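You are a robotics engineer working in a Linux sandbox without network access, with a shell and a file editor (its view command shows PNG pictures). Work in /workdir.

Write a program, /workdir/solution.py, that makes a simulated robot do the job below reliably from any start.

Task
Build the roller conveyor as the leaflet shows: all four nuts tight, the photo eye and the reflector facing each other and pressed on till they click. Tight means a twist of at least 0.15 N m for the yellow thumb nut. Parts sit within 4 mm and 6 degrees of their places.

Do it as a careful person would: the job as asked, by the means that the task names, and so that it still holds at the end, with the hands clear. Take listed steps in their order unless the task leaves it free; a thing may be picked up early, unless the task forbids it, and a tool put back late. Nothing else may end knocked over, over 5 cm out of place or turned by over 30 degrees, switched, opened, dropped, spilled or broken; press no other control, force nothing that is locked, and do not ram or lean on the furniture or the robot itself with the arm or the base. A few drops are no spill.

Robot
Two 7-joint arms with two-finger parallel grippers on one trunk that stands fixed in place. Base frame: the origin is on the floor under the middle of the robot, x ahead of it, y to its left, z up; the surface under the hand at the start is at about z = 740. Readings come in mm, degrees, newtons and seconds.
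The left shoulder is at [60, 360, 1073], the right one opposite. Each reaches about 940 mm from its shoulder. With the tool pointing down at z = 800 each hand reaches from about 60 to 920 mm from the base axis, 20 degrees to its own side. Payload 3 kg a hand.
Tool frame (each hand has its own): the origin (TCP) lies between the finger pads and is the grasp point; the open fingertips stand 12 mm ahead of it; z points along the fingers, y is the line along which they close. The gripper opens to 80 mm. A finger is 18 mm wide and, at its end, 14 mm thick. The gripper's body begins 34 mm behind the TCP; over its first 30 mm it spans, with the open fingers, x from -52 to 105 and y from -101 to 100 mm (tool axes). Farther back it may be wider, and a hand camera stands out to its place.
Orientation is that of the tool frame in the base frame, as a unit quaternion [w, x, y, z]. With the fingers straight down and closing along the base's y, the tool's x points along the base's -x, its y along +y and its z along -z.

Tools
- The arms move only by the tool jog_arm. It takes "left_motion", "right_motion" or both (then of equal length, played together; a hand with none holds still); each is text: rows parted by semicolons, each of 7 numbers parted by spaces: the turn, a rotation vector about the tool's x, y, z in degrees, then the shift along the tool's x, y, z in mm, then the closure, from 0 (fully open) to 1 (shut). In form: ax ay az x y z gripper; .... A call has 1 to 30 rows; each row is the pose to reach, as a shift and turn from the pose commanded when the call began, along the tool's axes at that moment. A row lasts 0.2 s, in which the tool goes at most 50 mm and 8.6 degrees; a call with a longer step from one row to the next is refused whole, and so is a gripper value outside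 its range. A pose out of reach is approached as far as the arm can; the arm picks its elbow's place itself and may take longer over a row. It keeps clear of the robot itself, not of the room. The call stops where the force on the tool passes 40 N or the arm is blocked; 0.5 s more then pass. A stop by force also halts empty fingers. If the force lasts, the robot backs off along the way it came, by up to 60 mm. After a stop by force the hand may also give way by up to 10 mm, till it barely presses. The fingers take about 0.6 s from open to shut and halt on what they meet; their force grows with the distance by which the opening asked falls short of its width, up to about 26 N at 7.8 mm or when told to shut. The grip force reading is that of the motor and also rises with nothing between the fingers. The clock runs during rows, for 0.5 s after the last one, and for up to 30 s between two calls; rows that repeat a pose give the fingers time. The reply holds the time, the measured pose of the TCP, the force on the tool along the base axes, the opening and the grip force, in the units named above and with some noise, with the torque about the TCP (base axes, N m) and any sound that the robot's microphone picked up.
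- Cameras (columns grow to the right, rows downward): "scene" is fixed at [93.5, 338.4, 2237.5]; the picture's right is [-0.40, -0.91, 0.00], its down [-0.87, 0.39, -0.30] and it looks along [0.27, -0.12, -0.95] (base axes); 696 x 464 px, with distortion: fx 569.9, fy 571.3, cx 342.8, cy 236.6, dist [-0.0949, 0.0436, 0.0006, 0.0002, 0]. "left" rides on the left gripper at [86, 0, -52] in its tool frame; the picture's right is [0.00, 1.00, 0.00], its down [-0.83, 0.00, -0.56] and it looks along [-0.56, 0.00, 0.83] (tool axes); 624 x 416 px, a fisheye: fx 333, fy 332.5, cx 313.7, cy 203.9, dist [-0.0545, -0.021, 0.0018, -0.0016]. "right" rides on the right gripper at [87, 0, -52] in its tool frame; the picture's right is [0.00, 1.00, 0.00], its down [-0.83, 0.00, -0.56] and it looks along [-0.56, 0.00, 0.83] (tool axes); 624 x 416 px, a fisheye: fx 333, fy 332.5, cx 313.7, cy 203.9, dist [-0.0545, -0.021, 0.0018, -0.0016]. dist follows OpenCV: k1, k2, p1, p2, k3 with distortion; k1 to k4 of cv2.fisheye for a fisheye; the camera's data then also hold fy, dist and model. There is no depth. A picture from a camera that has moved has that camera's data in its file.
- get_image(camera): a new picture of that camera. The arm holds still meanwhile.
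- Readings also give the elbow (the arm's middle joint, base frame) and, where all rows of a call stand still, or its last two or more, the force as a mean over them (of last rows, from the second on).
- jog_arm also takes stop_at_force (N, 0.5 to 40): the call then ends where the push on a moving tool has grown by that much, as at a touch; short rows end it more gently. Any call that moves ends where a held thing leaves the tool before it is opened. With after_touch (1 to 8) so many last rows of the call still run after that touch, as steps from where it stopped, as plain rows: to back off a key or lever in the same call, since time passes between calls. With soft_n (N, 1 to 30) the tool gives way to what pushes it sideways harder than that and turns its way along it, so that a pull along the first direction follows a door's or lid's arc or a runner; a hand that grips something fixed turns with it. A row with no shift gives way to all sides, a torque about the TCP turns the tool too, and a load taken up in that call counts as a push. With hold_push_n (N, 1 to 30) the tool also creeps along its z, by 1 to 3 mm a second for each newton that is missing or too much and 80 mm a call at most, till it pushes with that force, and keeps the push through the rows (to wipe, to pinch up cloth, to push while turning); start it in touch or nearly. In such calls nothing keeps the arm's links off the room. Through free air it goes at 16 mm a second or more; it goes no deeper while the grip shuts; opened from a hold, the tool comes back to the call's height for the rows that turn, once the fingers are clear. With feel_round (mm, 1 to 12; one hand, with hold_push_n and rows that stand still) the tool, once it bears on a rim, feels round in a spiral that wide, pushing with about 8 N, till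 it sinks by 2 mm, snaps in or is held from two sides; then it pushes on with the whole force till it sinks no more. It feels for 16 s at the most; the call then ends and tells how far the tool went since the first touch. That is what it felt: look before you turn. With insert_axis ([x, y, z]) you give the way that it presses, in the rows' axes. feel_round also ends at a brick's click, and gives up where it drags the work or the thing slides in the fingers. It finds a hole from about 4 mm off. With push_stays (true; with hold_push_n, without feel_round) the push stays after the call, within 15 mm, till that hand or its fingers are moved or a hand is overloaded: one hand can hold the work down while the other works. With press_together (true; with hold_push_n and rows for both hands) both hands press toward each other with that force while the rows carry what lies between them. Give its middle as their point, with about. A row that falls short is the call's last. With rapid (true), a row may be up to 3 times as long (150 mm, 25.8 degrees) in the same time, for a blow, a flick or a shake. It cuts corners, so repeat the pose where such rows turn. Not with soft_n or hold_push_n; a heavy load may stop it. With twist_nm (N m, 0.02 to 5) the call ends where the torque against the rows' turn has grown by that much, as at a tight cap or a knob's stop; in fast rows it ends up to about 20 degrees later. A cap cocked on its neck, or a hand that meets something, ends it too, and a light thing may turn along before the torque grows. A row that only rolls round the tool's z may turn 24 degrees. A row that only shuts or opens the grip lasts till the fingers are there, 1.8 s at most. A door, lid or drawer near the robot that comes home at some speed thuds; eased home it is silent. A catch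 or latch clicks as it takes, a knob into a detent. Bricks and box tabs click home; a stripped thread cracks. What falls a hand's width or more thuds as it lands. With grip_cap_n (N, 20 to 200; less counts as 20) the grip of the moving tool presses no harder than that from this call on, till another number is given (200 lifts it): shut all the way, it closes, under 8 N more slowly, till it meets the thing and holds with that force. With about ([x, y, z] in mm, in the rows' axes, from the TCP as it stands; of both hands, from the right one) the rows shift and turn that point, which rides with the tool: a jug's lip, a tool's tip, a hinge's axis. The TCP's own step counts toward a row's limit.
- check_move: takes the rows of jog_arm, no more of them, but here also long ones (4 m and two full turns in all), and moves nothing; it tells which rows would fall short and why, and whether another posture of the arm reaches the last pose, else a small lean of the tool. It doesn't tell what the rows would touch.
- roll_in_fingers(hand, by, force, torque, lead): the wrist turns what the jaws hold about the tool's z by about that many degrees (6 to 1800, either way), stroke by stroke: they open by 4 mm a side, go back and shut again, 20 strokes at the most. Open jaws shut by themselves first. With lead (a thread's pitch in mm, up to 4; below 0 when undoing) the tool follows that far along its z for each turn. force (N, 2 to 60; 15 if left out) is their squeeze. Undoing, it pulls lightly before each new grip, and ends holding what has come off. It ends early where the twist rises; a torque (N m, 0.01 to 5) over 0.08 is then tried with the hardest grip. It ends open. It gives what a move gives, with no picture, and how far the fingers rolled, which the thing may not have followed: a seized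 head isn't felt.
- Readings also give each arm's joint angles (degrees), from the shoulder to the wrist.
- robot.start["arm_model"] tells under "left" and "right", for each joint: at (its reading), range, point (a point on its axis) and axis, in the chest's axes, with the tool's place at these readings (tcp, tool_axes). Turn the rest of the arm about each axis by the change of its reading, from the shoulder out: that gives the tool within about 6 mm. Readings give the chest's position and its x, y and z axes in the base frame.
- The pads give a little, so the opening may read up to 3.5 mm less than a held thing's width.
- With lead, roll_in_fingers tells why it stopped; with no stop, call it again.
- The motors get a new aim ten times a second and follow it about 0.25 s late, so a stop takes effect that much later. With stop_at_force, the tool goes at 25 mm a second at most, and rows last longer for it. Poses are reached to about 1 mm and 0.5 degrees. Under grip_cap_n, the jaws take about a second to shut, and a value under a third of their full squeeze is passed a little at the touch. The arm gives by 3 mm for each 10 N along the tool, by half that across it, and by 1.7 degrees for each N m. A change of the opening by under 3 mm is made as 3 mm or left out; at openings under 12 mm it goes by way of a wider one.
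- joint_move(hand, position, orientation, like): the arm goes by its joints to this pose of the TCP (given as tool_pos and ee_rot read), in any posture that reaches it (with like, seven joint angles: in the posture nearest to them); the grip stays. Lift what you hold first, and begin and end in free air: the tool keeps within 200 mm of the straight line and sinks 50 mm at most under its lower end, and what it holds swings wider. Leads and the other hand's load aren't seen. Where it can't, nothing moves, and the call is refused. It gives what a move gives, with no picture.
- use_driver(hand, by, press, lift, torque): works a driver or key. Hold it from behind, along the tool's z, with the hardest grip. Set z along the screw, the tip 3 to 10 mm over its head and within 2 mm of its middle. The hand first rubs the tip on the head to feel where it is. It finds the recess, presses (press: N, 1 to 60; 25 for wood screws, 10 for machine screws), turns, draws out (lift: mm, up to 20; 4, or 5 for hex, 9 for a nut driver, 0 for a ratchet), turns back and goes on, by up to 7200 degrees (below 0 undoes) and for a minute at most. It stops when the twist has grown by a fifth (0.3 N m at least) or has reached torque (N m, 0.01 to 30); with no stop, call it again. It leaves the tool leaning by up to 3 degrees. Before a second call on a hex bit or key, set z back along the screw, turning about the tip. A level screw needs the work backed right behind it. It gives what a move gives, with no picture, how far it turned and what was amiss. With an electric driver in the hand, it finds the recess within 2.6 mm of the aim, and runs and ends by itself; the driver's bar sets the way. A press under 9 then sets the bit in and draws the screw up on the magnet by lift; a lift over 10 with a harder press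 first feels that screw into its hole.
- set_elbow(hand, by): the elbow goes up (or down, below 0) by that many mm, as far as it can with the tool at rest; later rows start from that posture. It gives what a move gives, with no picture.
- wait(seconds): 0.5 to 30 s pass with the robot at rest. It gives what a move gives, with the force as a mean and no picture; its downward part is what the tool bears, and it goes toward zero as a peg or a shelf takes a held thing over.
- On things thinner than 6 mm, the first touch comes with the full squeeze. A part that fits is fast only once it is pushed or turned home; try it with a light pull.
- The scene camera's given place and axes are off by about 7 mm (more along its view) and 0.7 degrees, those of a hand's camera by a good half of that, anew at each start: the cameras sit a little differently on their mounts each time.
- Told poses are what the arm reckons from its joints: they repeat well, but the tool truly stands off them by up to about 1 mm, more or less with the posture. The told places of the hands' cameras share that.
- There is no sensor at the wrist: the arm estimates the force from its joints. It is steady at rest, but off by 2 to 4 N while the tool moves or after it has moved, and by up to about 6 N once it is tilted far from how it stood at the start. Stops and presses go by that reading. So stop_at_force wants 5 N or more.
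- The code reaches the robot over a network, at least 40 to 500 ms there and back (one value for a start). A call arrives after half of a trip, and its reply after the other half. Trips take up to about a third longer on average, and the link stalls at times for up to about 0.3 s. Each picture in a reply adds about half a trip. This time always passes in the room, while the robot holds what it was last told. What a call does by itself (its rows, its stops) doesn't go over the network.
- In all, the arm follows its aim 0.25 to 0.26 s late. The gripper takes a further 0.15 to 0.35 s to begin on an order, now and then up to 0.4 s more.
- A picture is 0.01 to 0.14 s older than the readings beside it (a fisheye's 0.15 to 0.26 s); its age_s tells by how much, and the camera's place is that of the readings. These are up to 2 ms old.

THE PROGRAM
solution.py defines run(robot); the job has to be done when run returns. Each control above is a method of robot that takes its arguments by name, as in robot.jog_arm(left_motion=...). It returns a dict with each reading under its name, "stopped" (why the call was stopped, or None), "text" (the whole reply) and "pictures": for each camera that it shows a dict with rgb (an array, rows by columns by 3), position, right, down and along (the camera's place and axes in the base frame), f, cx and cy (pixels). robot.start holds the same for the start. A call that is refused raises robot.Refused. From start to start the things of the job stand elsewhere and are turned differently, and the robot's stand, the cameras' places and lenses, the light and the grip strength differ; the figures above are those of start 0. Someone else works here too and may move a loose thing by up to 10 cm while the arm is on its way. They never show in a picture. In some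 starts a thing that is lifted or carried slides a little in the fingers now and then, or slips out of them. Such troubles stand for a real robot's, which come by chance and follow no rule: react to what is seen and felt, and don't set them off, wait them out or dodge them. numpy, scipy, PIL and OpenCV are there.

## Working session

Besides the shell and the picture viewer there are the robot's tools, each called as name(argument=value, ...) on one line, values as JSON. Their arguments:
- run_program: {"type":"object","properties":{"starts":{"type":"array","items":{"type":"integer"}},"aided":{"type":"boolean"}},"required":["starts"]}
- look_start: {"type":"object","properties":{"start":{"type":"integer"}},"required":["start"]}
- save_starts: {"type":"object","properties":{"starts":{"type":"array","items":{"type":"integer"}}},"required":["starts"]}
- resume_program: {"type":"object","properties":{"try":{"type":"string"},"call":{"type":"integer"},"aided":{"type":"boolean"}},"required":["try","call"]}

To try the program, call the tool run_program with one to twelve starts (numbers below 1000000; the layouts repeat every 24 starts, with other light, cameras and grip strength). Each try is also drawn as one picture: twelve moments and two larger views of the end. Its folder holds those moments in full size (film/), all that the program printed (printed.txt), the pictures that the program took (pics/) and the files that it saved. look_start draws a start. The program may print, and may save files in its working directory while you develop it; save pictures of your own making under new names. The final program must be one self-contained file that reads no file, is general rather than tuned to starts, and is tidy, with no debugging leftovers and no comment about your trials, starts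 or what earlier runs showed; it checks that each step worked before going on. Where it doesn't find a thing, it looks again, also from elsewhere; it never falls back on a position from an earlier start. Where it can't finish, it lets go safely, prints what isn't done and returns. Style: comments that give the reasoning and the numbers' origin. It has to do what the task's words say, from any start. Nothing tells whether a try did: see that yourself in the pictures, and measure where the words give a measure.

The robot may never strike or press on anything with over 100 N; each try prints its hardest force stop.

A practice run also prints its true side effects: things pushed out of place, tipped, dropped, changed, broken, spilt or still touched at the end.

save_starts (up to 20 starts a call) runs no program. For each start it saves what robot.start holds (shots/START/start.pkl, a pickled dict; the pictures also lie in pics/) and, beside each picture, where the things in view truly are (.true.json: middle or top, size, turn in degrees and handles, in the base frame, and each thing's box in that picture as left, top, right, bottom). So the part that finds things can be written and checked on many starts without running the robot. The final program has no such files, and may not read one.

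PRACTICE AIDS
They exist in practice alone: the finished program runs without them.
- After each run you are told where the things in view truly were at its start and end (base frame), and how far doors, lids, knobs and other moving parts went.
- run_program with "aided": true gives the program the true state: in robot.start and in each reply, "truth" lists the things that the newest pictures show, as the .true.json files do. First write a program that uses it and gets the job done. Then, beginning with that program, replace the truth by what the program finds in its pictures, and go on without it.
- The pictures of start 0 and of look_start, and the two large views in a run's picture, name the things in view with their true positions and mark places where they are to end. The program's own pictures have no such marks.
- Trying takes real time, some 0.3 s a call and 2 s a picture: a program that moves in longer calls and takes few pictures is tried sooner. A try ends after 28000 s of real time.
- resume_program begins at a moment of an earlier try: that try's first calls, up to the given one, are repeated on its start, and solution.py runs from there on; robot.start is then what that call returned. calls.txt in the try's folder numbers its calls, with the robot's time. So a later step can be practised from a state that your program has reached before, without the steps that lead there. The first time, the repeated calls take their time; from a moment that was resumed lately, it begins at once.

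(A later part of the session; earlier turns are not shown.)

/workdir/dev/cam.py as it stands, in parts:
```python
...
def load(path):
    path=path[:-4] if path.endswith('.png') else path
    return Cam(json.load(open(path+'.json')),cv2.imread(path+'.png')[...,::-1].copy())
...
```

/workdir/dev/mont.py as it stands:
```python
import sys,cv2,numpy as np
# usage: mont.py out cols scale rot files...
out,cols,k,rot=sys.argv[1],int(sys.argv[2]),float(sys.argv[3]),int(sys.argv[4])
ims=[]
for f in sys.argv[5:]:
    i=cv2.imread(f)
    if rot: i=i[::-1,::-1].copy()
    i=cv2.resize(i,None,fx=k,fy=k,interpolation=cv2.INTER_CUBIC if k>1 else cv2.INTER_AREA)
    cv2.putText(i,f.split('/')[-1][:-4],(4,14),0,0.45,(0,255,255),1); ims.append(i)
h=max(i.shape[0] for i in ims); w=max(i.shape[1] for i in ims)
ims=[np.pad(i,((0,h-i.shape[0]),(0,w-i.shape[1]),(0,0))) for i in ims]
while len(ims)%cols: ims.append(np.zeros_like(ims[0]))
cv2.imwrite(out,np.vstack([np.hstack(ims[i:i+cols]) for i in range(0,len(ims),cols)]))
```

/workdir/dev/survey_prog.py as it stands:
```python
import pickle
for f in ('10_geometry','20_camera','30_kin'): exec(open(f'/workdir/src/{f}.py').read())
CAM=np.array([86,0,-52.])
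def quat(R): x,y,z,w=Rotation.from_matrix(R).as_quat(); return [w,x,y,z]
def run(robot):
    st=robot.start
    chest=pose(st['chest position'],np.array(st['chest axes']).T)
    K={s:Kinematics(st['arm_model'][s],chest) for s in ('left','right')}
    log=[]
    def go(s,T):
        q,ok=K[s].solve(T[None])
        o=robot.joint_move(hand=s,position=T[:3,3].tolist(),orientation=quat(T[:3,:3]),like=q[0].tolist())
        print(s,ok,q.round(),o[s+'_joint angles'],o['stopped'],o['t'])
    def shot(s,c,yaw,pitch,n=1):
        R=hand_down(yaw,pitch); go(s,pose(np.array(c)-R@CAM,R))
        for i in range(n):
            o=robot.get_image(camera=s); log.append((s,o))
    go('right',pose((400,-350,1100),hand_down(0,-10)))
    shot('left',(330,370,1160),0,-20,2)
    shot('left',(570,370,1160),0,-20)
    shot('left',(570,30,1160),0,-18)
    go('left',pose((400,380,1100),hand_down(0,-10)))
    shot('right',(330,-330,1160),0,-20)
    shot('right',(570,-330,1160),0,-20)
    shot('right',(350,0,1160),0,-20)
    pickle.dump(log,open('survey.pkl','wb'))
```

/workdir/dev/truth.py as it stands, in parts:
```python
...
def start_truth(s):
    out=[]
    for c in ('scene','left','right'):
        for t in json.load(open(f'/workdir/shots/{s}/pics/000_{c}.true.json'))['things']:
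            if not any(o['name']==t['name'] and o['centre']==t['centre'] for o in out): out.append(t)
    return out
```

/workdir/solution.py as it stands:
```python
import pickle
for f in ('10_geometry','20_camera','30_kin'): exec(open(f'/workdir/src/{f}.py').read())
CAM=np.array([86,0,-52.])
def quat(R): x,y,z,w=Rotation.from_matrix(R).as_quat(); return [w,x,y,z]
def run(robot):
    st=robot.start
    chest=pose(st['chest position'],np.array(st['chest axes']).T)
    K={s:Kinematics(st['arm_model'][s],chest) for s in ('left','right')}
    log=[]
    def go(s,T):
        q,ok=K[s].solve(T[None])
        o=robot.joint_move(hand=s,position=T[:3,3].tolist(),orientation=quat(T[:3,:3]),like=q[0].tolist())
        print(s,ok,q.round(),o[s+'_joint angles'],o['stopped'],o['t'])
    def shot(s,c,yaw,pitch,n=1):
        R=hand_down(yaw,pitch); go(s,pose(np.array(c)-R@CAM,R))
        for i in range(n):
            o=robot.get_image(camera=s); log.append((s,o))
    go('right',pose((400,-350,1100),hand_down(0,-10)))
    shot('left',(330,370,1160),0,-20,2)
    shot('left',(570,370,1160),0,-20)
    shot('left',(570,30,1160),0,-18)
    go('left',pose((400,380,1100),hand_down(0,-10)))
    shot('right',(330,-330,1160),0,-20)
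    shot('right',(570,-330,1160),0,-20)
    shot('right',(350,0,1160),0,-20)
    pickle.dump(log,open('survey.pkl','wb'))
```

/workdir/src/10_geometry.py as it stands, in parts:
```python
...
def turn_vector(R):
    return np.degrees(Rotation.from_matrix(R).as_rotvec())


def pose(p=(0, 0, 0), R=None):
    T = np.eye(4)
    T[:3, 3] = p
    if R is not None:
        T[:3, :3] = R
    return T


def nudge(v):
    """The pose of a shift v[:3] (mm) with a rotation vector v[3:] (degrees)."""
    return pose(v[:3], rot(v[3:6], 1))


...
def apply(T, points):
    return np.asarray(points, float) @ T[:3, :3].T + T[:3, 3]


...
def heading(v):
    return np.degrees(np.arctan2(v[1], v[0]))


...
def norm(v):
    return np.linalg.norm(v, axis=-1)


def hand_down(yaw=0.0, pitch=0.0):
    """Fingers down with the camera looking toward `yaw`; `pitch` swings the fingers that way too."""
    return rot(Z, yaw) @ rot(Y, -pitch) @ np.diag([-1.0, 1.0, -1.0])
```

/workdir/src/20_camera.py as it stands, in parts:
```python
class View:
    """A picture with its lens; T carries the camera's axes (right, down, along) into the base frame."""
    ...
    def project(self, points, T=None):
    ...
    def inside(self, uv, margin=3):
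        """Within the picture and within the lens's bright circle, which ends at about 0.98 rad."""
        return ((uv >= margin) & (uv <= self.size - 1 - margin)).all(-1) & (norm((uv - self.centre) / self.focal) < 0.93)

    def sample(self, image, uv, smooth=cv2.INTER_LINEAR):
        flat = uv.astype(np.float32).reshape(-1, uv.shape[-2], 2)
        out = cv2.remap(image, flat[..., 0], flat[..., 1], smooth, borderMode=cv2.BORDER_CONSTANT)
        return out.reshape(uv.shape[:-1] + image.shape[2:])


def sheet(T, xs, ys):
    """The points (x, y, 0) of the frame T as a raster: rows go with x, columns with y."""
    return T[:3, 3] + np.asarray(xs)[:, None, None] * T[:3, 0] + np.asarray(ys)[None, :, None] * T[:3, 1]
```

```bash
cd /workdir; ls runs/007_start0 . ; P=runs/007_start0/pics; F=$(ls $P/*.png | tail -n +5);  python3 dev/mont.py view/a.png 3 1 1 $F
```

```text
.:
dev
pics
runs
shots
solution.py
src
start0
view

runs/007_start0:
calls.txt
film
film.png
pics
printed.txt
solution.py
survey.pkl
```

View /workdir/view/a.png

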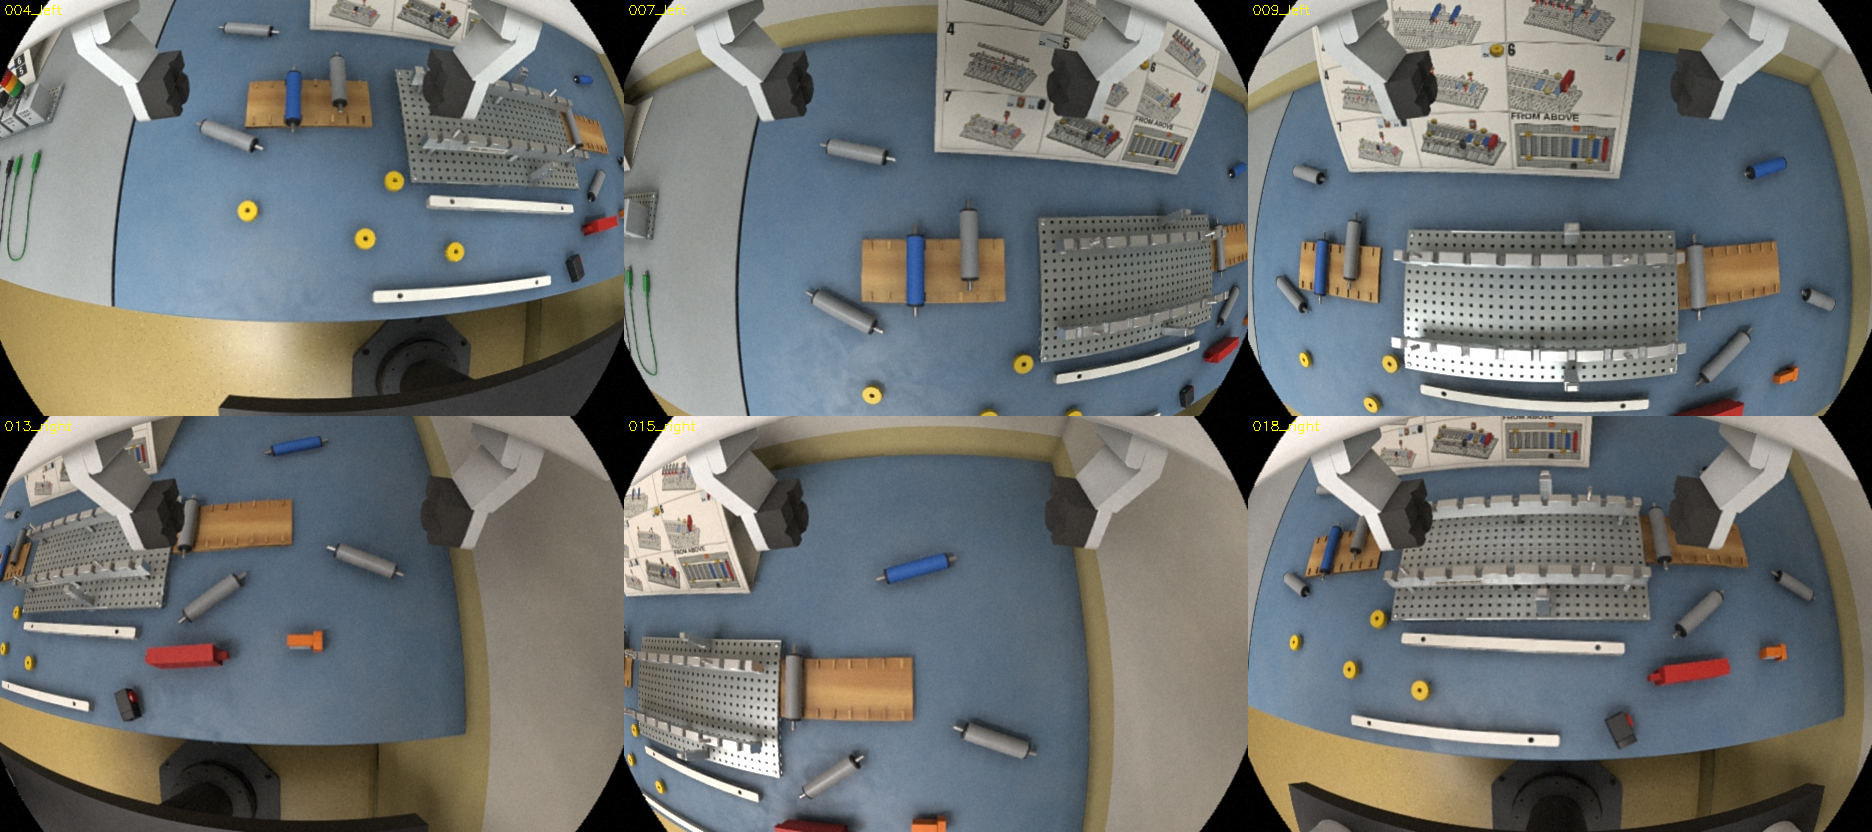

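```bash
cd /workdir/src; cat > 15_sizes.py <<'EOF'
BENCH = 740.0           # height of the bench top, as the task gives it

# The frame, measured from close pictures. Its origin is the middle of the plate's hole grid,
# x runs across the conveyor (away from the robot), y along it (to the left), z up.
PITCH = 12.7                                    # the plate has 15 x 28 square holes at half an inch
HOLE_X, HOLE_Y = (np.arange(15) - 7) * PITCH, (np.arange(28) - 13.5) * PITCH
PLATE_LEVEL = 11.3                              # of the holes above the bench
BAR_X, BAR_TOP, SLOT_FLOOR = 52.0, 57.5, 46.5   # the two side bars, 12 thick
SLOT_Y = 150.0 - 38.0 * np.arange(8)            # roller slots, from the left
STOP_Y = -150.0                                 # the end stop's slot
STUD_Y, STUD_TOP = (131.0, -97.0), 80.0
POST_X, POST_Y, POST_SEAT, POST_TOP = 85.0, -40.0, 63.0, 72.0
EOF
cat > 40_plate.py <<'EOF'
def darkness(grey, size):
    """How much darker than its surroundings each spot narrower than `size` pixels is, from 0 to 1."""
    around = cv2.morphologyEx(grey, cv2.MORPH_CLOSE, np.ones((size, size), np.uint8))
    return np.clip(1 - grey / np.maximum(around, 25), 0, 1)


def find_plate(view):
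    """The plate's pose by sliding its hole pattern over a top view; also the share of holes that fit."""
    best = (0.0, None)
    xs, ys = np.arange(-330.0, 330), np.arange(-480.0, 480)
    grey = view.rgb.astype(np.float32).mean(2)
    pattern = np.zeros((221, 385), np.float32)
    for x in HOLE_X:
        pattern[int(round(110 + x)), np.round(192 + HOLE_Y).astype(int)] = 1
    # A hole is darker than the sheet half a pitch beside it; shadows and edges cancel out this way.
    pattern = cv2.GaussianBlur(pattern - np.roll(pattern, (6, 6), (0, 1)), (0, 0), 1.0)
    for yaws in (np.arange(-12, 13, 1.5), np.array([-0.5, 0.5])):
        centre = 0 if best[1] is None else heading(best[1][:3, 0])
        for yaw in centre + yaws:
            frame = pose((630, 0, BENCH + PLATE_LEVEL), rot(Z, yaw))
            uv = view.project(sheet(frame, xs, ys))
            dark = np.minimum(darkness(view.sample(grey, uv), 9), 0.4) * view.inside(uv)
            score = cv2.matchTemplate(dark.astype(np.float32), pattern, cv2.TM_CCORR) / (0.4 * 420)
            i, j = np.unravel_index(score.argmax(), score.shape)
            if score[i, j] > best[0]:
                best = (float(score[i, j]), frame @ pose((xs[i + 110], ys[j + 192], 0)))
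    return best[1], best[0]


def register(view, plate):
    """Where the plate is in this view, to about 0.1 mm, given its pose within a third of a pitch.

    Returns the pose and the number of holes it rests on, or (None, 0)."""
    cell = 25
    steps = (np.arange(cell) - cell // 2) * PITCH / cell
    xs, ys = (HOLE_X[:, None] + steps).ravel(), (HOLE_Y[:, None] + steps).ravel()
    holes = sheet(np.eye(4), HOLE_X, HOLE_Y).reshape(-1, 3)
    grey = view.rgb.astype(np.float32).mean(2)
    u, v = np.meshgrid(steps, steps, indexing="ij")
    border = np.maximum(np.abs(u), np.abs(v)) > 4.6

    def cells(image):
        return image.reshape(15, cell, 28, cell).transpose(0, 2, 1, 3).reshape(-1, cell, cell)

    change = np.zeros(6)
    for attempt in range(4):
        T = plate @ nudge(change)
        uv = view.project(sheet(T, xs, ys))
        top = view.sample(grey, uv)
        seen = cells(view.inside(uv)).all((1, 2))
        if seen.sum() < 20:
            return None, 0
        if attempt == 0:
            mean = cells(darkness(top, 17))[seen].mean(0)
            change[:2] = [np.angle((mean * np.exp(2j * np.pi * w / PITCH)).sum()) * PITCH / (2 * np.pi) for w in (u, v)]
            continue
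        patch = cells(top)
        bright = np.maximum(np.median(patch[:, border], 1), 20)[:, None, None]
        dark = 1 - patch / bright
        weight = np.clip(dark - 0.2, 0, 0.4) * ~border
        total = weight.sum((1, 2)) + 1e-6
        du, dv = (weight * u).sum((1, 2)) / total, (weight * v).sum((1, 2)) / total
        area = total / 0.4 * (PITCH / cell) ** 2
        # Only whole holes on a clean piece of sheet count: a half hidden one would seem displaced.
        good = seen & (area > 9) & (area < 34) & (np.percentile(np.abs(dark[:, border]), 96, 1) < 0.22)
        if good.sum() < 14:
            return None, 0
        found = view.project(apply(T, holes + np.c_[du, dv, 0 * du]))[good]

        def error(c):
            # The weak pull toward the given pose only matters where few holes are seen.
            return np.r_[(view.project(apply(plate @ nudge(c), holes[good])) - found).ravel(), c[:3] / 15, c[3:] / 1.5]

        fit = least_squares(error, change, loss="cauchy", f_scale=0.4)
        change = fit.x
        count = int((norm(fit.fun[:-6].reshape(-1, 2)) < 0.6).sum())
    return (plate @ nudge(change), count) if count >= 14 else (None, 0)
EOF
cd ..; cat > dev/lib.py <<'EOF'
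import glob,json,pickle,time,sys,re
for f in sorted(glob.glob('/workdir/src/[0-9]*.py')): exec(compile(open(f).read(),f,'exec'))
np.set_printoptions(suppress=True,precision=2,linewidth=170)
def picture(path):
    path=path[:-4] if path.endswith('.png') else path
    d=json.load(open(path+'.json')); d['rgb']=cv2.imread(path+'.png')[...,::-1].copy(); return d
def save(name,rgb,k=1):
    if rgb.dtype!=np.uint8: rgb=np.clip(rgb,0,255).astype(np.uint8)
    if k!=1: rgb=cv2.resize(rgb,None,fx=k,fy=k,interpolation=cv2.INTER_CUBIC)
    cv2.imwrite('/workdir/view/'+name,rgb[...,::-1] if rgb.ndim==3 else rgb)
def tiles(ims,cols):
    ims=list(ims); h=max(i.shape[0] for i in ims); w=max(i.shape[1] for i in ims)
    ims=[np.pad(i,((0,h-i.shape[0]),(0,w-i.shape[1]))+((0,0),)*(i.ndim-2)) for i in ims]
    while len(ims)%cols: ims.append(np.zeros_like(ims[0]))
    return np.vstack([np.hstack(ims[i:i+cols]) for i in range(0,len(ims),cols)])
def label(im,s):
    im=np.ascontiguousarray(im); cv2.putText(im,str(s),(4,16),0,0.55,(255,255,0),2); return im
def six(T): return np.r_[T[:3,3],turn_vector(T[:3,:3])]
def start_truth(s):
    out=[]
    for c in ('scene','left','right'):
        for t in json.load(open(f'/workdir/shots/{s}/pics/000_{c}.true.json'))['things']:
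            if not any(o['name']==t['name'] and o['centre']==t['centre'] for o in out): out.append(t)
    return out
EOF
cat > dev/t1.py <<'EOF'
from lib import *
for s,o in pickle.load(open('/workdir/runs/007_start0/survey.pkl','rb')):
    v=View(o['pictures'][s]); t=time.time(); P,sc=find_plate(v); t1=time.time(); Q,n=register(v,P); print(s,six(P),round(sc,2),None if Q is None else six(Q),n,round(t1-t,2),round(time.time()-t1,2))
for s in range(0,24,2):
    for c in ('left','right'):
        v=View(picture(f'/workdir/shots/{s}/pics/000_{c}')); P,sc=find_plate(v); Q,n=register(v,P); print(s,c,round(sc,2),six(P)[[0,1,5]],None if Q is None else six(Q),n)
EOF
cd dev; python3 t1.py
```

```text
left [544.   54.  751.3   0.    0.    0. ] 0.43 [542.15  56.35 754.53   0.03  -0.41   0.03] 25 1.7 0.16
left [544.   54.  751.3   0.    0.    0. ] 0.42 [542.13  56.43 754.89   0.04  -0.47   0.03] 23 1.65 0.18
left [568.   55.  751.3   0.    0.    0. ] 0.62 [567.85  55.64 752.01  -0.12  -0.7    0.1 ] 186 1.73 0.19
left [567.   56.  751.3   0.    0.    0. ] 0.65 [567.35  55.8  752.38   0.08  -0.59   0.11] 241 1.79 0.16
right [536.   48.  751.3   0.    0.    0. ] 0.37 None 0 1.74 0.07
right [561.   47.  751.3   0.    0.    0. ] 0.55 [560.63  44.24 754.39   0.14  -0.2    0.03] 46 1.68 0.15
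right [535.   58.  751.3   0.    0.    0. ] 0.56 [534.12  57.95 753.16   0.2    0.12   0.05] 104 1.66 0.15
0 left 0.52 [543.  54.   0.] [541.53  55.8  753.58  -0.15  -0.6    0.02] 103
0 right 0.58 [561.  57.   0.] [560.77  57.04 751.58   0.16   0.03   0.06] 186
2 left 0.59 [663.    -0.29  -0.5 ] [663.8   -1.58 749.92   0.04   0.11  -0.45] 225
2 right 0.41 [658.06  -6.76   0.5 ] [654.39  -9.17 756.16  -0.08  -0.46   0.28] 96
4 left 0.46 [539.   2.   0.] [539.52   1.09 750.24  -0.26   0.02  -0.15] 174
4 right 0.6 [515.04   5.    -0.5 ] [514.37   3.72 753.86   0.28   0.07  -0.21] 236
6 left 0.24 [587.  51.   0.] [585.31  52.84 761.37   2.72  -1.47   0.44] 73
6 right 0.45 [600.63  41.75   0.5 ] [600.5   41.62 751.18   0.21   0.42   0.36] 156
8 left 0.51 [542.32  77.24   0.5 ] [543.2   76.48 749.7   -0.01   0.1    0.31] 45
8 right 0.47 [577.46  53.46  -0.5 ] [578.03  54.77 748.48   0.38   0.81  -0.09] 101
10 left 0.47 [651. -47.   0.] [651.76 -47.67 749.97  -0.03  -0.21  -0.07] 68
10 right 0.4 [639.06 -54.17  -1.  ] [642.4  -51.21 747.12  -0.14   0.26  -0.73] 158
12 left 0.48 [531. -45.   0.] None 0
12 right 0.25 [583.  25.   0.] [585.28  33.5  740.56   0.15  -0.04  -0.1 ] 78
14 left 0.44 [606.46  61.8    0.5 ] [603.52  65.47 756.67  -0.24  -0.17   0.42] 67
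14 right 0.54 [620.59  46.92   0.5 ] [619.43  45.32 754.72   0.12  -0.05   0.24] 212
16 left 0.55 [618. -50.   0.] [618.22 -51.8  748.5   -0.34  -0.04  -0.01] 183
16 right 0.57 [615. -43.   0.] [614.95 -42.28 748.85   0.11   0.11   0.03] 43
18 left 0.4 [684. -49.   0.] None 0
18 right 0.43 [702. -51.   0.] [701.14 -51.6  752.12   0.23   0.33   0.27] 14
20 left 0.33 [575.64 -40.53  -0.5 ] [577.3  -45.92 741.8   -0.14  -0.33  -0.63] 34
20 right 0.43 [568. -27.   0.] [566.82 -30.05 759.2   -0.12  -0.23  -0.21] 159
22 left 0.42 [593.  13.   0.] [591.52  14.59 752.97  -0.25  -0.18  -0.08] 41
22 right 0.5 [600. -13.   0.] [596.34 -15.97 758.32  -0.46   0.04  -0.13] 53
```

```bash
cd /workdir; python3 - <<'EOF'
s=open('dev/survey_prog.py').read()
s=s.replace("('10_geometry','20_camera','30_kin')","('10_geometry','15_sizes','20_camera','30_kin','40_plate')")
s=s.replace("        print(s,ok,q.round(),o[s+'_joint angles'],o['stopped'],o['t'])\n","        if o['stopped'] or not ok[0]: print(s,ok,o['stopped'])\n")
s=s[:s.index("    go('right',pose((400,-350")]+'''    go('right',pose((400,-350,1100),hand_down(0,-10)))
    shot('left',(350,370,1160),0,-22)
    shot('left',(600,370,1160),0,-20)
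    shot('left',(590,30,1160),0,-18)
    P,sc=find_plate(View(log[-1][1]['pictures']['left'])); c=P[:3,3]
    def calib(s,sg):
        for yaw in (-70,0,70):
            R=hand_down(yaw); shot(s,np.array([c[0]-40,c[1]+20*sg,950])+R@CAM,yaw,0)
        shot(s,(c[0]-210,c[1],960),0,18)
        shot(s,(c[0]-40,c[1]+60*sg,1020),0,-22)
    calib('left',1)
    go('left',pose((400,380,1100),hand_down(0,-10)))
    shot('right',(350,-330,1160),0,-22)
    shot('right',(600,-330,1160),0,-20)
    shot('right',(380,0,1160),0,-22)
    calib('right',-1)
    shot('right',(c[0]+10,c[1]-60,1030),0,-3)
    pickle.dump(log,open('survey.pkl','wb'))
'''
open('dev/survey_prog.py','w').write(s); open('solution.py','w').write(s)
EOF
```

```text
(no output)
```

run_program(starts=[0,1,2,3,4,5,6,7,8,9,10,11])

```text
start 0: the program ran to its end; ended at 56 s after 36 calls; force stops 0; side effects: none; picture: runs/008_start0/film.png
truly, at the start (base frame, mm): grey roller middle [755.0, 474.0, 751.0], turned 166.0 degrees; grey roller middle [534.0, -408.0, 751.0], turned 159.0 degrees; grey roller middle [626.0, 326.0, 759.0], turned -90.0 degrees; grey roller middle [541.0, 483.0, 751.0], turned -25.0 degrees; grey roller middle [597.0, -150.0, 759.0], turned -88.0 degrees; blue roller middle [595.0, 391.0, 759.0], turned -90.0 degrees; grey roller middle [480.0, -199.0, 751.0], turned -143.0 degrees; blue roller middle [761.0, -308.0, 751.0], turned 16.0 degrees; white guide rail middle [319.0, 144.0, 748.0], turned -91.0 degrees; white guide rail middle [437.0, 62.0, 748.0], turned -92.0 degrees; red end stop middle [397.0, -172.0, 764.0], turned -176.0 degrees; yellow thumb nut middle [471.0, 257.0, 748.0], turned 10.0 degrees; yellow thumb nut middle [394.0, 300.0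, 748.0], turned -38.0 degrees; yellow thumb nut middle [431.0, 448.0, 748.0], turned 47.0 degrees; yellow thumb nut middle [373.0, 177.0, 748.0], turned -38.0 degrees; black photo eye middle [329.0, -81.0, 752.0], turned 20.0 degrees
truly, at the end (base frame, mm): grey roller middle [755.0, 474.0, 751.0], turned 166.0 degrees; grey roller middle [534.0, -408.0, 751.0], turned 159.0 degrees; grey roller middle [626.0, 326.0, 759.0], turned -90.0 degrees; grey roller middle [541.0, 483.0, 751.0], turned -25.0 degrees; grey roller middle [597.0, -150.0, 759.0], turned -88.0 degrees; blue roller middle [595.0, 391.0, 759.0], turned -90.0 degrees; grey roller middle [480.0, -199.0, 751.0], turned -143.0 degrees; blue roller middle [761.0, -308.0, 751.0], turned 16.0 degrees; white guide rail middle [319.0, 144.0, 748.0], turned -91.0 degrees; white guide rail middle [437.0, 62.0, 748.0], turned -92.0 degrees; red end stop middle [397.0, -172.0, 764.0], turned -176.0 degrees; yellow thumb nut middle [471.0, 257.0, 748.0], turned 10.0 degrees; yellow thumb nut middle [394.0, 300.0, 748.0], turned -38.0 degrees; yellow thumb nut middle [431.0, 448.0, 748.0], turned 47.0 degrees; yellow thumb nut middle [373.0, 177.0, 748.0], turned -38.0 degrees; black photo eye middle [329.0, -81.0, 752.0], turned 20.0 degrees

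start 1: the program ran to its end; ended at 58 s after 36 calls; force stops 0; side effects: none; picture: runs/008_start1/film.png
truly, at the start (base frame, mm): grey roller middle [806.0, 359.0, 751.0], turned 135.0 degrees; grey roller middle [473.0, -405.0, 751.0], turned 69.0 degrees; grey roller middle [488.0, 472.0, 751.0], turned -53.0 degrees; grey roller middle [727.0, 109.0, 751.0], turned 177.0 degrees; grey roller middle [398.0, -279.0, 751.0], turned 28.0 degrees; blue roller middle [405.0, 262.0, 751.0], turned -95.0 degrees; grey roller middle [712.0, -461.0, 751.0], turned 121.0 degrees; blue roller middle [607.0, -187.0, 751.0], turned -88.0 degrees; white guide rail middle [417.0, -19.0, 748.0], turned -100.0 degrees; white guide rail middle [489.0, 11.0, 748.0], turned -94.0 degrees; red end stop middle [735.0, -96.0, 764.0], turned -5.0 degrees; yellow thumb nut middle [515.0, 210.0, 748.0], turned -13.0 degrees; yellow thumb nut middle [381.0, 188.0, 748.0], turned -90.0 degrees; yellow thumb nut middle [459.0, 196.0, 748.0], turned 176.0 degrees; yellow thumb nut middle [557.0, 378.0, 748.0], turned 50.0 degrees; black photo eye middle [497.0, -228.0, 752.0], turned -117.0 degrees
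truly, at the end (base frame, mm): grey roller middle [806.0, 359.0, 751.0], turned 135.0 degrees; grey roller middle [473.0, -405.0, 751.0], turned 69.0 degrees; grey roller middle [488.0, 472.0, 751.0], turned -53.0 degrees; grey roller middle [727.0, 109.0, 751.0], turned 177.0 degrees; grey roller middle [398.0, -279.0, 751.0], turned 28.0 degrees; blue roller middle [405.0, 262.0, 751.0], turned -95.0 degrees; grey roller middle [712.0, -461.0, 751.0], turned 121.0 degrees; blue roller middle [607.0, -187.0, 751.0], turned -88.0 degrees; white guide rail middle [417.0, -19.0, 748.0], turned -100.0 degrees; white guide rail middle [489.0, 11.0, 748.0], turned -94.0 degrees; red end stop middle [735.0, -96.0, 764.0], turned -5.0 degrees; yellow thumb nut middle [515.0, 210.0, 748.0], turned -13.0 degrees; yellow thumb nut middle [381.0, 188.0, 748.0], turned -90.0 degrees; yellow thumb nut middle [459.0, 196.0, 748.0], turned 176.0 degrees; yellow thumb nut middle [557.0, 378.0, 748.0], turned 50.0 degrees; black photo eye middle [497.0, -228.0, 752.0], turned -117.0 degrees

start 2: the program ran to its end; ended at 55 s after 36 calls; force stops 0; side effects: none; picture: runs/008_start2/film.png
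truly, at the start (base frame, mm): grey roller middle [873.0, 378.0, 751.0], turned -110.0 degrees; grey roller middle [782.0, -296.0, 751.0], turned -53.0 degrees; grey roller middle [508.0, 363.0, 751.0], turned -141.0 degrees; grey roller middle [513.0, 257.0, 751.0], turned -112.0 degrees; grey roller middle [689.0, -186.0, 751.0], turned -90.0 degrees; blue roller middle [429.0, 333.0, 751.0], turned -1.0 degrees; grey roller middle [874.0, -338.0, 751.0], turned 161.0 degrees; blue roller middle [516.0, -270.0, 751.0], turned -31.0 degrees; white guide rail middle [485.0, -6.0, 748.0], turned -87.0 degrees; white guide rail middle [550.0, -26.0, 748.0], turned -95.0 degrees; red end stop middle [488.0, -378.0, 764.0], turned -87.0 degrees; yellow thumb nut middle [440.0, 177.0, 748.0], turned -175.0 degrees; yellow thumb nut middle [592.0, 337.0, 748.0], turned -124.0 degrees; yellow thumb nut middle [791.0, 269.0, 748.0], turned 154.0 degrees; yellow thumb nut middle [602.0, 243.0, 748.0], turned -170.0 degrees; black photo eye middle [610.0, -400.0, 752.0], turned -77.0 degrees
truly, at the end (base frame, mm): grey roller middle [873.0, 378.0, 751.0], turned -110.0 degrees; grey roller middle [782.0, -296.0, 751.0], turned -53.0 degrees; grey roller middle [508.0, 363.0, 751.0], turned -141.0 degrees; grey roller middle [513.0, 257.0, 751.0], turned -112.0 degrees; grey roller middle [689.0, -186.0, 751.0], turned -90.0 degrees; blue roller middle [429.0, 333.0, 751.0], turned -1.0 degrees; grey roller middle [874.0, -338.0, 751.0], turned 161.0 degrees; blue roller middle [516.0, -270.0, 751.0], turned -31.0 degrees; white guide rail middle [485.0, -6.0, 748.0], turned -87.0 degrees; white guide rail middle [550.0, -26.0, 748.0], turned -95.0 degrees; red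 end stop middle [488.0, -378.0, 764.0], turned -87.0 degrees; yellow thumb nut middle [440.0, 177.0, 748.0], turned -175.0 degrees; yellow thumb nut middle [592.0, 337.0, 748.0], turned -124.0 degrees; yellow thumb nut middle [791.0, 269.0, 748.0], turned 154.0 degrees; yellow thumb nut middle [602.0, 243.0, 748.0], turned -170.0 degrees; black photo eye middle [610.0, -400.0, 752.0], turned -77.0 degrees

start 3: the program ran to its end; ended at 47 s after 36 calls; force stops 0; side effects: none; picture: runs/008_start3/film.png
truly, at the start (base frame, mm): grey roller middle [529.0, 278.0, 759.0], turned -85.0 degrees; grey roller middle [642.0, -395.0, 751.0], turned -49.0 degrees; grey roller middle [586.0, 199.0, 751.0], turned 84.0 degrees; grey roller middle [688.0, 304.0, 751.0], turned 0.0 degrees; grey roller middle [457.0, -237.0, 751.0], turned -175.0 degrees; blue roller middle [542.0, 346.0, 759.0], turned -84.0 degrees; grey roller middle [477.0, -446.0, 751.0], turned -175.0 degrees; blue roller middle [332.0, -440.0, 751.0], turned 86.0 degrees; white guide rail middle [307.0, 31.0, 748.0], turned 99.0 degrees; white guide rail middle [397.0, -6.0, 748.0], turned -90.0 degrees; red end stop middle [390.0, -264.0, 764.0], turned -71.0 degrees; yellow thumb nut middle [501.0, 455.0, 748.0], turned 101.0 degrees; yellow thumb nut middle [380.0, 338.0, 748.0], turned -109.0 degrees; yellow thumb nut middle [325.0, 328.0, 748.0], turned 157.0 degrees; yellow thumb nut middle [424.0, 269.0, 748.0], turned -69.0 degrees; black photo eye middle [589.0, -191.0, 752.0], turned 2.0 degrees
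truly, at the end (base frame, mm): grey roller middle [529.0, 278.0, 759.0], turned -85.0 degrees; grey roller middle [642.0, -395.0, 751.0], turned -49.0 degrees; grey roller middle [586.0, 199.0, 751.0], turned 84.0 degrees; grey roller middle [688.0, 304.0, 751.0], turned 0.0 degrees; grey roller middle [457.0, -237.0, 751.0], turned -175.0 degrees; blue roller middle [542.0, 346.0, 759.0], turned -84.0 degrees; grey roller middle [477.0, -446.0, 751.0], turned -175.0 degrees; blue roller middle [332.0, -440.0, 751.0], turned 86.0 degrees; white guide rail middle [307.0, 31.0, 748.0], turned 99.0 degrees; white guide rail middle [397.0, -6.0, 748.0], turned -90.0 degrees; red end stop middle [390.0, -264.0, 764.0], turned -71.0 degrees; yellow thumb nut middle [501.0, 455.0, 748.0], turned 101.0 degrees; yellow thumb nut middle [380.0, 338.0, 748.0], turned -109.0 degrees; yellow thumb nut middle [325.0, 328.0, 748.0], turned 157.0 degrees; yellow thumb nut middle [424.0, 269.0, 748.0], turned -69.0 degrees; black photo eye middle [589.0, -191.0, 752.0], turned 2.0 degrees

start 4: the program ran to its end; ended at 45 s after 36 calls; force stops 0; side effects: none; picture: runs/008_start4/film.png
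truly, at the start (base frame, mm): grey roller middle [647.0, 460.0, 751.0], turned -72.0 degrees; grey roller middle [423.0, -354.0, 751.0], turned 54.0 degrees; grey roller middle [570.0, 295.0, 759.0], turned -89.0 degrees; grey roller middle [570.0, 251.0, 759.0], turned -89.0 degrees; grey roller middle [407.0, -222.0, 751.0], turned 66.0 degrees; blue roller middle [269.0, 244.0, 751.0], turned 178.0 degrees; grey roller middle [756.0, -287.0, 751.0], turned -2.0 degrees; blue roller middle [650.0, -425.0, 751.0], turned 27.0 degrees; white guide rail middle [335.0, 58.0, 748.0], turned -90.0 degrees; white guide rail middle [375.0, 6.0, 748.0], turned -92.0 degrees; red end stop middle [298.0, -333.0, 764.0], turned -19.0 degrees; yellow thumb nut middle [419.0, 444.0, 748.0], turned -86.0 degrees; yellow thumb nut middle [292.0, 113.0, 748.0], turned -35.0 degrees; yellow thumb nut middle [385.0, 238.0, 748.0], turned -62.0 degrees; yellow thumb nut middle [470.0, 203.0, 748.0], turned 13.0 degrees; black photo eye middle [358.0, -471.0, 752.0], turned 23.0 degrees
truly, at the end (base frame, mm): grey roller middle [647.0, 460.0, 751.0], turned -72.0 degrees; grey roller middle [423.0, -354.0, 751.0], turned 54.0 degrees; grey roller middle [570.0, 295.0, 759.0], turned -89.0 degrees; grey roller middle [570.0, 251.0, 759.0], turned -89.0 degrees; grey roller middle [407.0, -222.0, 751.0], turned 66.0 degrees; blue roller middle [269.0, 244.0, 751.0], turned 178.0 degrees; grey roller middle [756.0, -287.0, 751.0], turned -2.0 degrees; blue roller middle [650.0, -425.0, 751.0], turned 27.0 degrees; white guide rail middle [335.0, 58.0, 748.0], turned -90.0 degrees; white guide rail middle [375.0, 6.0, 748.0], turned -92.0 degrees; red end stop middle [298.0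, -333.0, 764.0], turned -19.0 degrees; yellow thumb nut middle [419.0, 444.0, 748.0], turned -86.0 degrees; yellow thumb nut middle [292.0, 113.0, 748.0], turned -35.0 degrees; yellow thumb nut middle [385.0, 238.0, 748.0], turned -62.0 degrees; yellow thumb nut middle [470.0, 203.0, 748.0], turned 13.0 degrees; black photo eye middle [358.0, -471.0, 752.0], turned 23.0 degrees

start 5: the program ran to its end; ended at 50 s after 36 calls; force stops 0; side effects: none; picture: runs/008_start5/film.png
truly, at the start (base frame, mm): grey roller middle [537.0, 197.0, 751.0], turned -90.0 degrees; grey roller middle [501.0, -271.0, 759.0], turned -85.0 degrees; grey roller middle [634.0, 286.0, 751.0], turned -10.0 degrees; grey roller middle [345.0, 368.0, 751.0], turned -108.0 degrees; grey roller middle [448.0, -195.0, 751.0], turned 104.0 degrees; blue roller middle [543.0, 427.0, 751.0], turned -90.0 degrees; grey roller middle [709.0, -416.0, 751.0], turned -116.0 degrees; blue roller middle [505.0, -315.0, 759.0], turned -85.0 degrees; white guide rail middle [343.0, -190.0, 748.0], turned -86.0 degrees; white guide rail middle [282.0, 8.0, 748.0], turned 95.0 degrees; red end stop middle [375.0, -406.0, 764.0], turned -91.0 degrees; yellow thumb nut middle [390.0, 82.0, 748.0], turned 120.0 degrees; yellow thumb nut middle [447.0, 262.0, 748.0], turned -110.0 degrees; yellow thumb nut middle [395.0, 196.0, 748.0], turned -48.0 degrees; yellow thumb nut middle [324.0, 232.0, 748.0], turned -136.0 degrees; black photo eye middle [396.0, -126.0, 752.0], turned 80.0 degrees
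truly, at the end (base frame, mm): grey roller middle [537.0, 197.0, 751.0], turned -90.0 degrees; grey roller middle [501.0, -271.0, 759.0], turned -85.0 degrees; grey roller middle [634.0, 286.0, 751.0], turned -10.0 degrees; grey roller middle [345.0, 368.0, 751.0], turned -108.0 degrees; grey roller middle [448.0, -195.0, 751.0], turned 104.0 degrees; blue roller middle [543.0, 427.0, 751.0], turned -90.0 degrees; grey roller middle [709.0, -416.0, 751.0], turned -116.0 degrees; blue roller middle [505.0, -315.0, 759.0], turned -85.0 degrees; white guide rail middle [343.0, -190.0, 748.0], turned -86.0 degrees; white guide rail middle [282.0, 8.0, 748.0], turned 95.0 degrees; red end stop middle [375.0, -406.0, 764.0], turned -91.0 degrees; yellow thumb nut middle [390.0, 82.0, 748.0], turned 120.0 degrees; yellow thumb nut middle [447.0, 262.0, 748.0], turned -110.0 degrees; yellow thumb nut middle [395.0, 196.0, 748.0], turned -48.0 degrees; yellow thumb nut middle [324.0, 232.0, 748.0], turned -136.0 degrees; black photo eye middle [396.0, -126.0, 752.0], turned 80.0 degrees

start 6: the program ran to its end; ended at 45 s after 36 calls; force stops 0; side effects: none; picture: runs/008_start6/film.png
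truly, at the start (base frame, mm): grey roller middle [385.0, 394.0, 751.0], turned 144.0 degrees; grey roller middle [418.0, -266.0, 751.0], turned 29.0 degrees; grey roller middle [697.0, 280.0, 759.0], turned -56.0 degrees; grey roller middle [497.0, 324.0, 751.0], turned -165.0 degrees; grey roller middle [595.0, -195.0, 759.0], turned -90.0 degrees; blue roller middle [662.0, 507.0, 751.0], turned -136.0 degrees; grey roller middle [590.0, -436.0, 751.0], turned -141.0 degrees; blue roller middle [608.0, -143.0, 751.0], turned -94.0 degrees; white guide rail middle [385.0, 74.0, 748.0], turned -91.0 degrees; white guide rail middle [433.0, 66.0, 748.0], turned -96.0 degrees; red end stop middle [382.0, -152.0, 764.0], turned 121.0 degrees; yellow thumb nut middle [564.0, 267.0, 748.0], turned -165.0 degrees; yellow thumb nut middle [338.0, 148.0, 748.0], turned -129.0 degrees; yellow thumb nut middle [403.0, 260.0, 748.0], turned -176.0 degrees; yellow thumb nut middle [528.0, 501.0, 748.0], turned -16.0 degrees; black photo eye middle [506.0, -424.0, 752.0], turned -23.0 degrees
truly, at the end (base frame, mm): grey roller middle [385.0, 394.0, 751.0], turned 144.0 degrees; grey roller middle [418.0, -266.0, 751.0], turned 29.0 degrees; grey roller middle [697.0, 280.0, 759.0], turned -56.0 degrees; grey roller middle [497.0, 324.0, 751.0], turned -165.0 degrees; grey roller middle [595.0, -195.0, 759.0], turned -90.0 degrees; blue roller middle [662.0, 507.0, 751.0], turned -136.0 degrees; grey roller middle [590.0, -436.0, 751.0], turned -141.0 degrees; blue roller middle [608.0, -143.0, 751.0], turned -94.0 degrees; white guide rail middle [385.0, 74.0, 748.0], turned -91.0 degrees; white guide rail middle [433.0, 66.0, 748.0], turned -96.0 degrees; red end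 stop middle [382.0, -152.0, 764.0], turned 121.0 degrees; yellow thumb nut middle [564.0, 267.0, 748.0], turned -165.0 degrees; yellow thumb nut middle [338.0, 148.0, 748.0], turned -129.0 degrees; yellow thumb nut middle [403.0, 260.0, 748.0], turned -176.0 degrees; yellow thumb nut middle [528.0, 501.0, 748.0], turned -16.0 degrees; orange reflector middle [492.0, -178.0, 752.0], turned 177.0 degrees

start 7: the program ran to its end; ended at 49 s after 36 calls; force stops 0; side effects: none; picture: runs/008_start7/film.png
truly, at the start (base frame, mm): grey roller middle [596.0, 457.0, 751.0], turned -46.0 degrees; grey roller middle [621.0, -450.0, 751.0], turned 99.0 degrees; grey roller middle [357.0, 439.0, 751.0], turned -32.0 degrees; grey roller middle [348.0, 271.0, 751.0], turned 41.0 degrees; grey roller middle [574.0, -213.0, 759.0], turned -101.0 degrees; blue roller middle [493.0, 235.0, 753.0], turned 16.0 degrees; grey roller middle [468.0, -456.0, 751.0], turned -132.0 degrees; blue roller middle [557.0, -298.0, 759.0], turned -101.0 degrees; white guide rail middle [290.0, -37.0, 748.0], turned -92.0 degrees; white guide rail middle [373.0, 28.0, 748.0], turned -86.0 degrees; red end stop middle [393.0, -218.0, 764.0], turned -96.0 degrees; yellow thumb nut middle [307.0, 179.0, 748.0], turned -148.0 degrees; yellow thumb nut middle [626.0, 135.0, 748.0], turned -134.0 degrees; yellow thumb nut middle [457.0, 329.0, 748.0], turned -15.0 degrees; yellow thumb nut middle [264.0, 240.0, 748.0], turned 135.0 degrees; black photo eye middle [335.0, -296.0, 752.0], turned 130.0 degrees
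truly, at the end (base frame, mm): grey roller middle [596.0, 457.0, 751.0], turned -46.0 degrees; grey roller middle [621.0, -450.0, 751.0], turned 99.0 degrees; grey roller middle [357.0, 439.0, 751.0], turned -32.0 degrees; grey roller middle [348.0, 271.0, 751.0], turned 41.0 degrees; grey roller middle [574.0, -213.0, 759.0], turned -101.0 degrees; blue roller middle [493.0, 235.0, 753.0], turned 16.0 degrees; grey roller middle [468.0, -456.0, 751.0], turned -132.0 degrees; blue roller middle [557.0, -298.0, 759.0], turned -101.0 degrees; white guide rail middle [290.0, -37.0, 748.0], turned -92.0 degrees; white guide rail middle [373.0, 28.0, 748.0], turned -86.0 degrees; red end stop middle [393.0, -218.0, 764.0], turned -96.0 degrees; yellow thumb nut middle [307.0, 179.0, 748.0], turned -148.0 degrees; yellow thumb nut middle [626.0, 135.0, 748.0], turned -134.0 degrees; yellow thumb nut middle [457.0, 329.0, 748.0], turned -15.0 degrees; yellow thumb nut middle [264.0, 240.0, 748.0], turned 135.0 degrees; black photo eye middle [335.0, -296.0, 752.0], turned 130.0 degrees

start 8: the program ran to its end; ended at 48 s after 36 calls; force stops 0; side effects: none; picture: runs/008_start8/film.png
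truly, at the start (base frame, mm): grey roller middle [408.0, 494.0, 751.0], turned -114.0 degrees; grey roller middle [555.0, -215.0, 759.0], turned -73.0 degrees; grey roller middle [543.0, 248.0, 751.0], turned -89.0 degrees; grey roller middle [468.0, 381.0, 751.0], turned 144.0 degrees; grey roller middle [575.0, -133.0, 757.0], turned 93.0 degrees; blue roller middle [699.0, 467.0, 751.0], turned -119.0 degrees; grey roller middle [669.0, -243.0, 751.0], turned 7.0 degrees; blue roller middle [568.0, -257.0, 759.0], turned -73.0 degrees; white guide rail middle [338.0, -6.0, 748.0], turned 89.0 degrees; white guide rail middle [443.0, 92.0, 748.0], turned -91.0 degrees; red end stop middle [427.0, -250.0, 764.0], turned -170.0 degrees; yellow thumb nut middle [391.0, 297.0, 748.0], turned -65.0 degrees; yellow thumb nut middle [325.0, 359.0, 748.0], turned -12.0 degrees; yellow thumb nut middle [371.0, 193.0, 748.0], turned -45.0 degrees; yellow thumb nut middle [580.0, 574.0, 748.0], turned 132.0 degrees; black photo eye middle [512.0, -440.0, 752.0], turned 35.0 degrees
truly, at the end (base frame, mm): grey roller middle [408.0, 494.0, 751.0], turned -114.0 degrees; grey roller middle [555.0, -215.0, 759.0], turned -73.0 degrees; grey roller middle [543.0, 248.0, 751.0], turned -89.0 degrees; grey roller middle [468.0, 381.0, 751.0], turned 144.0 degrees; grey roller middle [575.0, -133.0, 757.0], turned 93.0 degrees; blue roller middle [699.0, 467.0, 751.0], turned -119.0 degrees; grey roller middle [669.0, -243.0, 751.0], turned 7.0 degrees; blue roller middle [568.0, -257.0, 759.0], turned -73.0 degrees; white guide rail middle [338.0, -6.0, 748.0], turned 89.0 degrees; white guide rail middle [443.0, 92.0, 748.0], turned -91.0 degrees; red end stop middle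 [427.0, -250.0, 764.0], turned -170.0 degrees; yellow thumb nut middle [391.0, 297.0, 748.0], turned -65.0 degrees; yellow thumb nut middle [325.0, 359.0, 748.0], turned -12.0 degrees; yellow thumb nut middle [371.0, 193.0, 748.0], turned -45.0 degrees; yellow thumb nut middle [580.0, 574.0, 748.0], turned 132.0 degrees; black photo eye middle [512.0, -440.0, 752.0], turned 35.0 degrees

start 9: the program ran to its end; ended at 51 s after 36 calls; force stops 0; side effects: none; picture: runs/008_start9/film.png
truly, at the start (base frame, mm): grey roller middle [509.0, 272.0, 751.0], turned 90.0 degrees; grey roller middle [632.0, -155.0, 751.0], turned -90.0 degrees; grey roller middle [667.0, 257.0, 751.0], turned -73.0 degrees; grey roller middle [533.0, 447.0, 751.0], turned 7.0 degrees; grey roller middle [449.0, -396.0, 751.0], turned 39.0 degrees; blue roller middle [645.0, 391.0, 759.0], turned -90.0 degrees; grey roller middle [835.0, -314.0, 751.0], turned -18.0 degrees; blue roller middle [638.0, -426.0, 751.0], turned -78.0 degrees; white guide rail middle [415.0, 37.0, 748.0], turned -80.0 degrees; white guide rail middle [482.0, 61.0, 748.0], turned -89.0 degrees; red end stop middle [401.0, -216.0, 764.0], turned -174.0 degrees; yellow thumb nut middle [819.0, 461.0, 748.0], turned 125.0 degrees; yellow thumb nut middle [823.0, 391.0, 748.0], turned 68.0 degrees; yellow thumb nut middle [509.0, 321.0, 748.0], turned 39.0 degrees; yellow thumb nut middle [633.0, 515.0, 748.0], turned -34.0 degrees; black photo eye middle [474.0, -185.0, 752.0], turned -18.0 degrees
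truly, at the end (base frame, mm): grey roller middle [509.0, 272.0, 751.0], turned 90.0 degrees; grey roller middle [632.0, -155.0, 751.0], turned -90.0 degrees; grey roller middle [667.0, 257.0, 751.0], turned -73.0 degrees; grey roller middle [533.0, 447.0, 751.0], turned 7.0 degrees; grey roller middle [449.0, -396.0, 751.0], turned 39.0 degrees; blue roller middle [645.0, 391.0, 759.0], turned -90.0 degrees; grey roller middle [835.0, -314.0, 751.0], turned -18.0 degrees; blue roller middle [638.0, -426.0, 751.0], turned -78.0 degrees; white guide rail middle [415.0, 37.0, 748.0], turned -80.0 degrees; white guide rail middle [482.0, 61.0, 748.0], turned -89.0 degrees; red end stop middle [401.0, -216.0, 764.0], turned -174.0 degrees; yellow thumb nut middle [819.0, 461.0, 748.0], turned 125.0 degrees; yellow thumb nut middle [823.0, 391.0, 748.0], turned 68.0 degrees; yellow thumb nut middle [509.0, 321.0, 748.0], turned 39.0 degrees; yellow thumb nut middle [633.0, 515.0, 748.0], turned -34.0 degrees; black photo eye middle [474.0, -185.0, 752.0], turned -18.0 degrees

start 10: the program ran to its end; ended at 45 s after 36 calls; force stops 0; side effects: none; picture: runs/008_start10/film.png
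truly, at the start (base frame, mm): grey roller middle [542.0, 377.0, 751.0], turned 154.0 degrees; grey roller middle [693.0, -300.0, 759.0], turned -102.0 degrees; grey roller middle [675.0, 262.0, 759.0], turned -92.0 degrees; grey roller middle [669.0, 177.0, 751.0], turned -83.0 degrees; grey roller middle [702.0, -258.0, 759.0], turned -102.0 degrees; blue roller middle [676.0, 306.0, 759.0], turned -92.0 degrees; grey roller middle [643.0, -475.0, 751.0], turned 16.0 degrees; blue roller middle [852.0, -402.0, 751.0], turned 77.0 degrees; white guide rail middle [497.0, -83.0, 748.0], turned -99.0 degrees; white guide rail middle [561.0, -97.0, 748.0], turned 90.0 degrees; red end stop middle [535.0, -460.0, 764.0], turned -60.0 degrees; yellow thumb nut middle [516.0, 151.0, 748.0], turned 78.0 degrees; yellow thumb nut middle [434.0, 135.0, 748.0], turned 45.0 degrees; yellow thumb nut middle [444.0, 274.0, 748.0], turned 80.0 degrees; yellow thumb nut middle [774.0, 205.0, 748.0], turned -128.0 degrees; black photo eye middle [571.0, -287.0, 752.0], turned 178.0 degrees
truly, at the end (base frame, mm): grey roller middle [542.0, 377.0, 751.0], turned 154.0 degrees; grey roller middle [693.0, -300.0, 759.0], turned -102.0 degrees; grey roller middle [675.0, 262.0, 759.0], turned -92.0 degrees; grey roller middle [669.0, 177.0, 751.0], turned -83.0 degrees; grey roller middle [702.0, -258.0, 759.0], turned -102.0 degrees; blue roller middle [676.0, 306.0, 759.0], turned -92.0 degrees; grey roller middle [643.0, -475.0, 751.0], turned 16.0 degrees; blue roller middle [852.0, -402.0, 751.0], turned 77.0 degrees; white guide rail middle [497.0, -83.0, 748.0], turned -99.0 degrees; white guide rail middle [561.0, -97.0, 748.0], turned 90.0 degrees; red end stop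 middle [535.0, -460.0, 764.0], turned -60.0 degrees; yellow thumb nut middle [516.0, 151.0, 748.0], turned 78.0 degrees; yellow thumb nut middle [434.0, 135.0, 748.0], turned 45.0 degrees; yellow thumb nut middle [444.0, 274.0, 748.0], turned 80.0 degrees; yellow thumb nut middle [774.0, 205.0, 748.0], turned -128.0 degrees; black photo eye middle [571.0, -287.0, 752.0], turned 178.0 degrees

start 11: the program ran to its end; ended at 50 s after 36 calls; force stops 0; side effects: none; picture: runs/008_start11/film.png
truly, at the start (base frame, mm): grey roller middle [712.0, 518.0, 751.0], turned 93.0 degrees; grey roller middle [777.0, -441.0, 751.0], turned -22.0 degrees; grey roller middle [702.0, 358.0, 759.0], turned -94.0 degrees; grey roller middle [518.0, 429.0, 751.0], turned -89.0 degrees; grey roller middle [555.0, -20.0, 751.0], turned 1.0 degrees; blue roller middle [705.0, 402.0, 759.0], turned -94.0 degrees; grey roller middle [695.0, -325.0, 759.0], turned -90.0 degrees; blue roller middle [497.0, -204.0, 751.0], turned -9.0 degrees; white guide rail middle [494.0, 46.0, 748.0], turned -93.0 degrees; white guide rail middle [592.0, 249.0, 748.0], turned -178.0 degrees; red end stop middle [428.0, -75.0, 764.0], turned 173.0 degrees; yellow thumb nut middle [436.0, 68.0, 748.0], turned 146.0 degrees; yellow thumb nut middle [434.0, 121.0, 748.0], turned 103.0 degrees; yellow thumb nut middle [412.0, 230.0, 748.0], turned 30.0 degrees; yellow thumb nut middle [530.0, 317.0, 748.0], turned 0.0 degrees; black photo eye middle [634.0, -419.0, 752.0], turned 125.0 degrees
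truly, at the end (base frame, mm): grey roller middle [712.0, 518.0, 751.0], turned 93.0 degrees; grey roller middle [777.0, -441.0, 751.0], turned -22.0 degrees; grey roller middle [702.0, 358.0, 759.0], turned -94.0 degrees; grey roller middle [518.0, 429.0, 751.0], turned -89.0 degrees; grey roller middle [555.0, -20.0, 751.0], turned 1.0 degrees; blue roller middle [705.0, 402.0, 759.0], turned -94.0 degrees; grey roller middle [695.0, -325.0, 759.0], turned -90.0 degrees; blue roller middle [497.0, -204.0, 751.0], turned -9.0 degrees; white guide rail middle [494.0, 46.0, 748.0], turned -93.0 degrees; white guide rail middle [592.0, 249.0, 748.0], turned -178.0 degrees; red end stop middle [428.0, -75.0, 764.0], turned 173.0 degrees; yellow thumb nut middle [436.0, 68.0, 748.0], turned 146.0 degrees; yellow thumb nut middle [434.0, 121.0, 748.0], turned 103.0 degrees; yellow thumb nut middle [412.0, 230.0, 748.0], turned 30.0 degrees; yellow thumb nut middle [530.0, 317.0, 748.0], turned 0.0 degrees; black photo eye middle [634.0, -419.0, 752.0], turned 125.0 degrees
right [False] None
```

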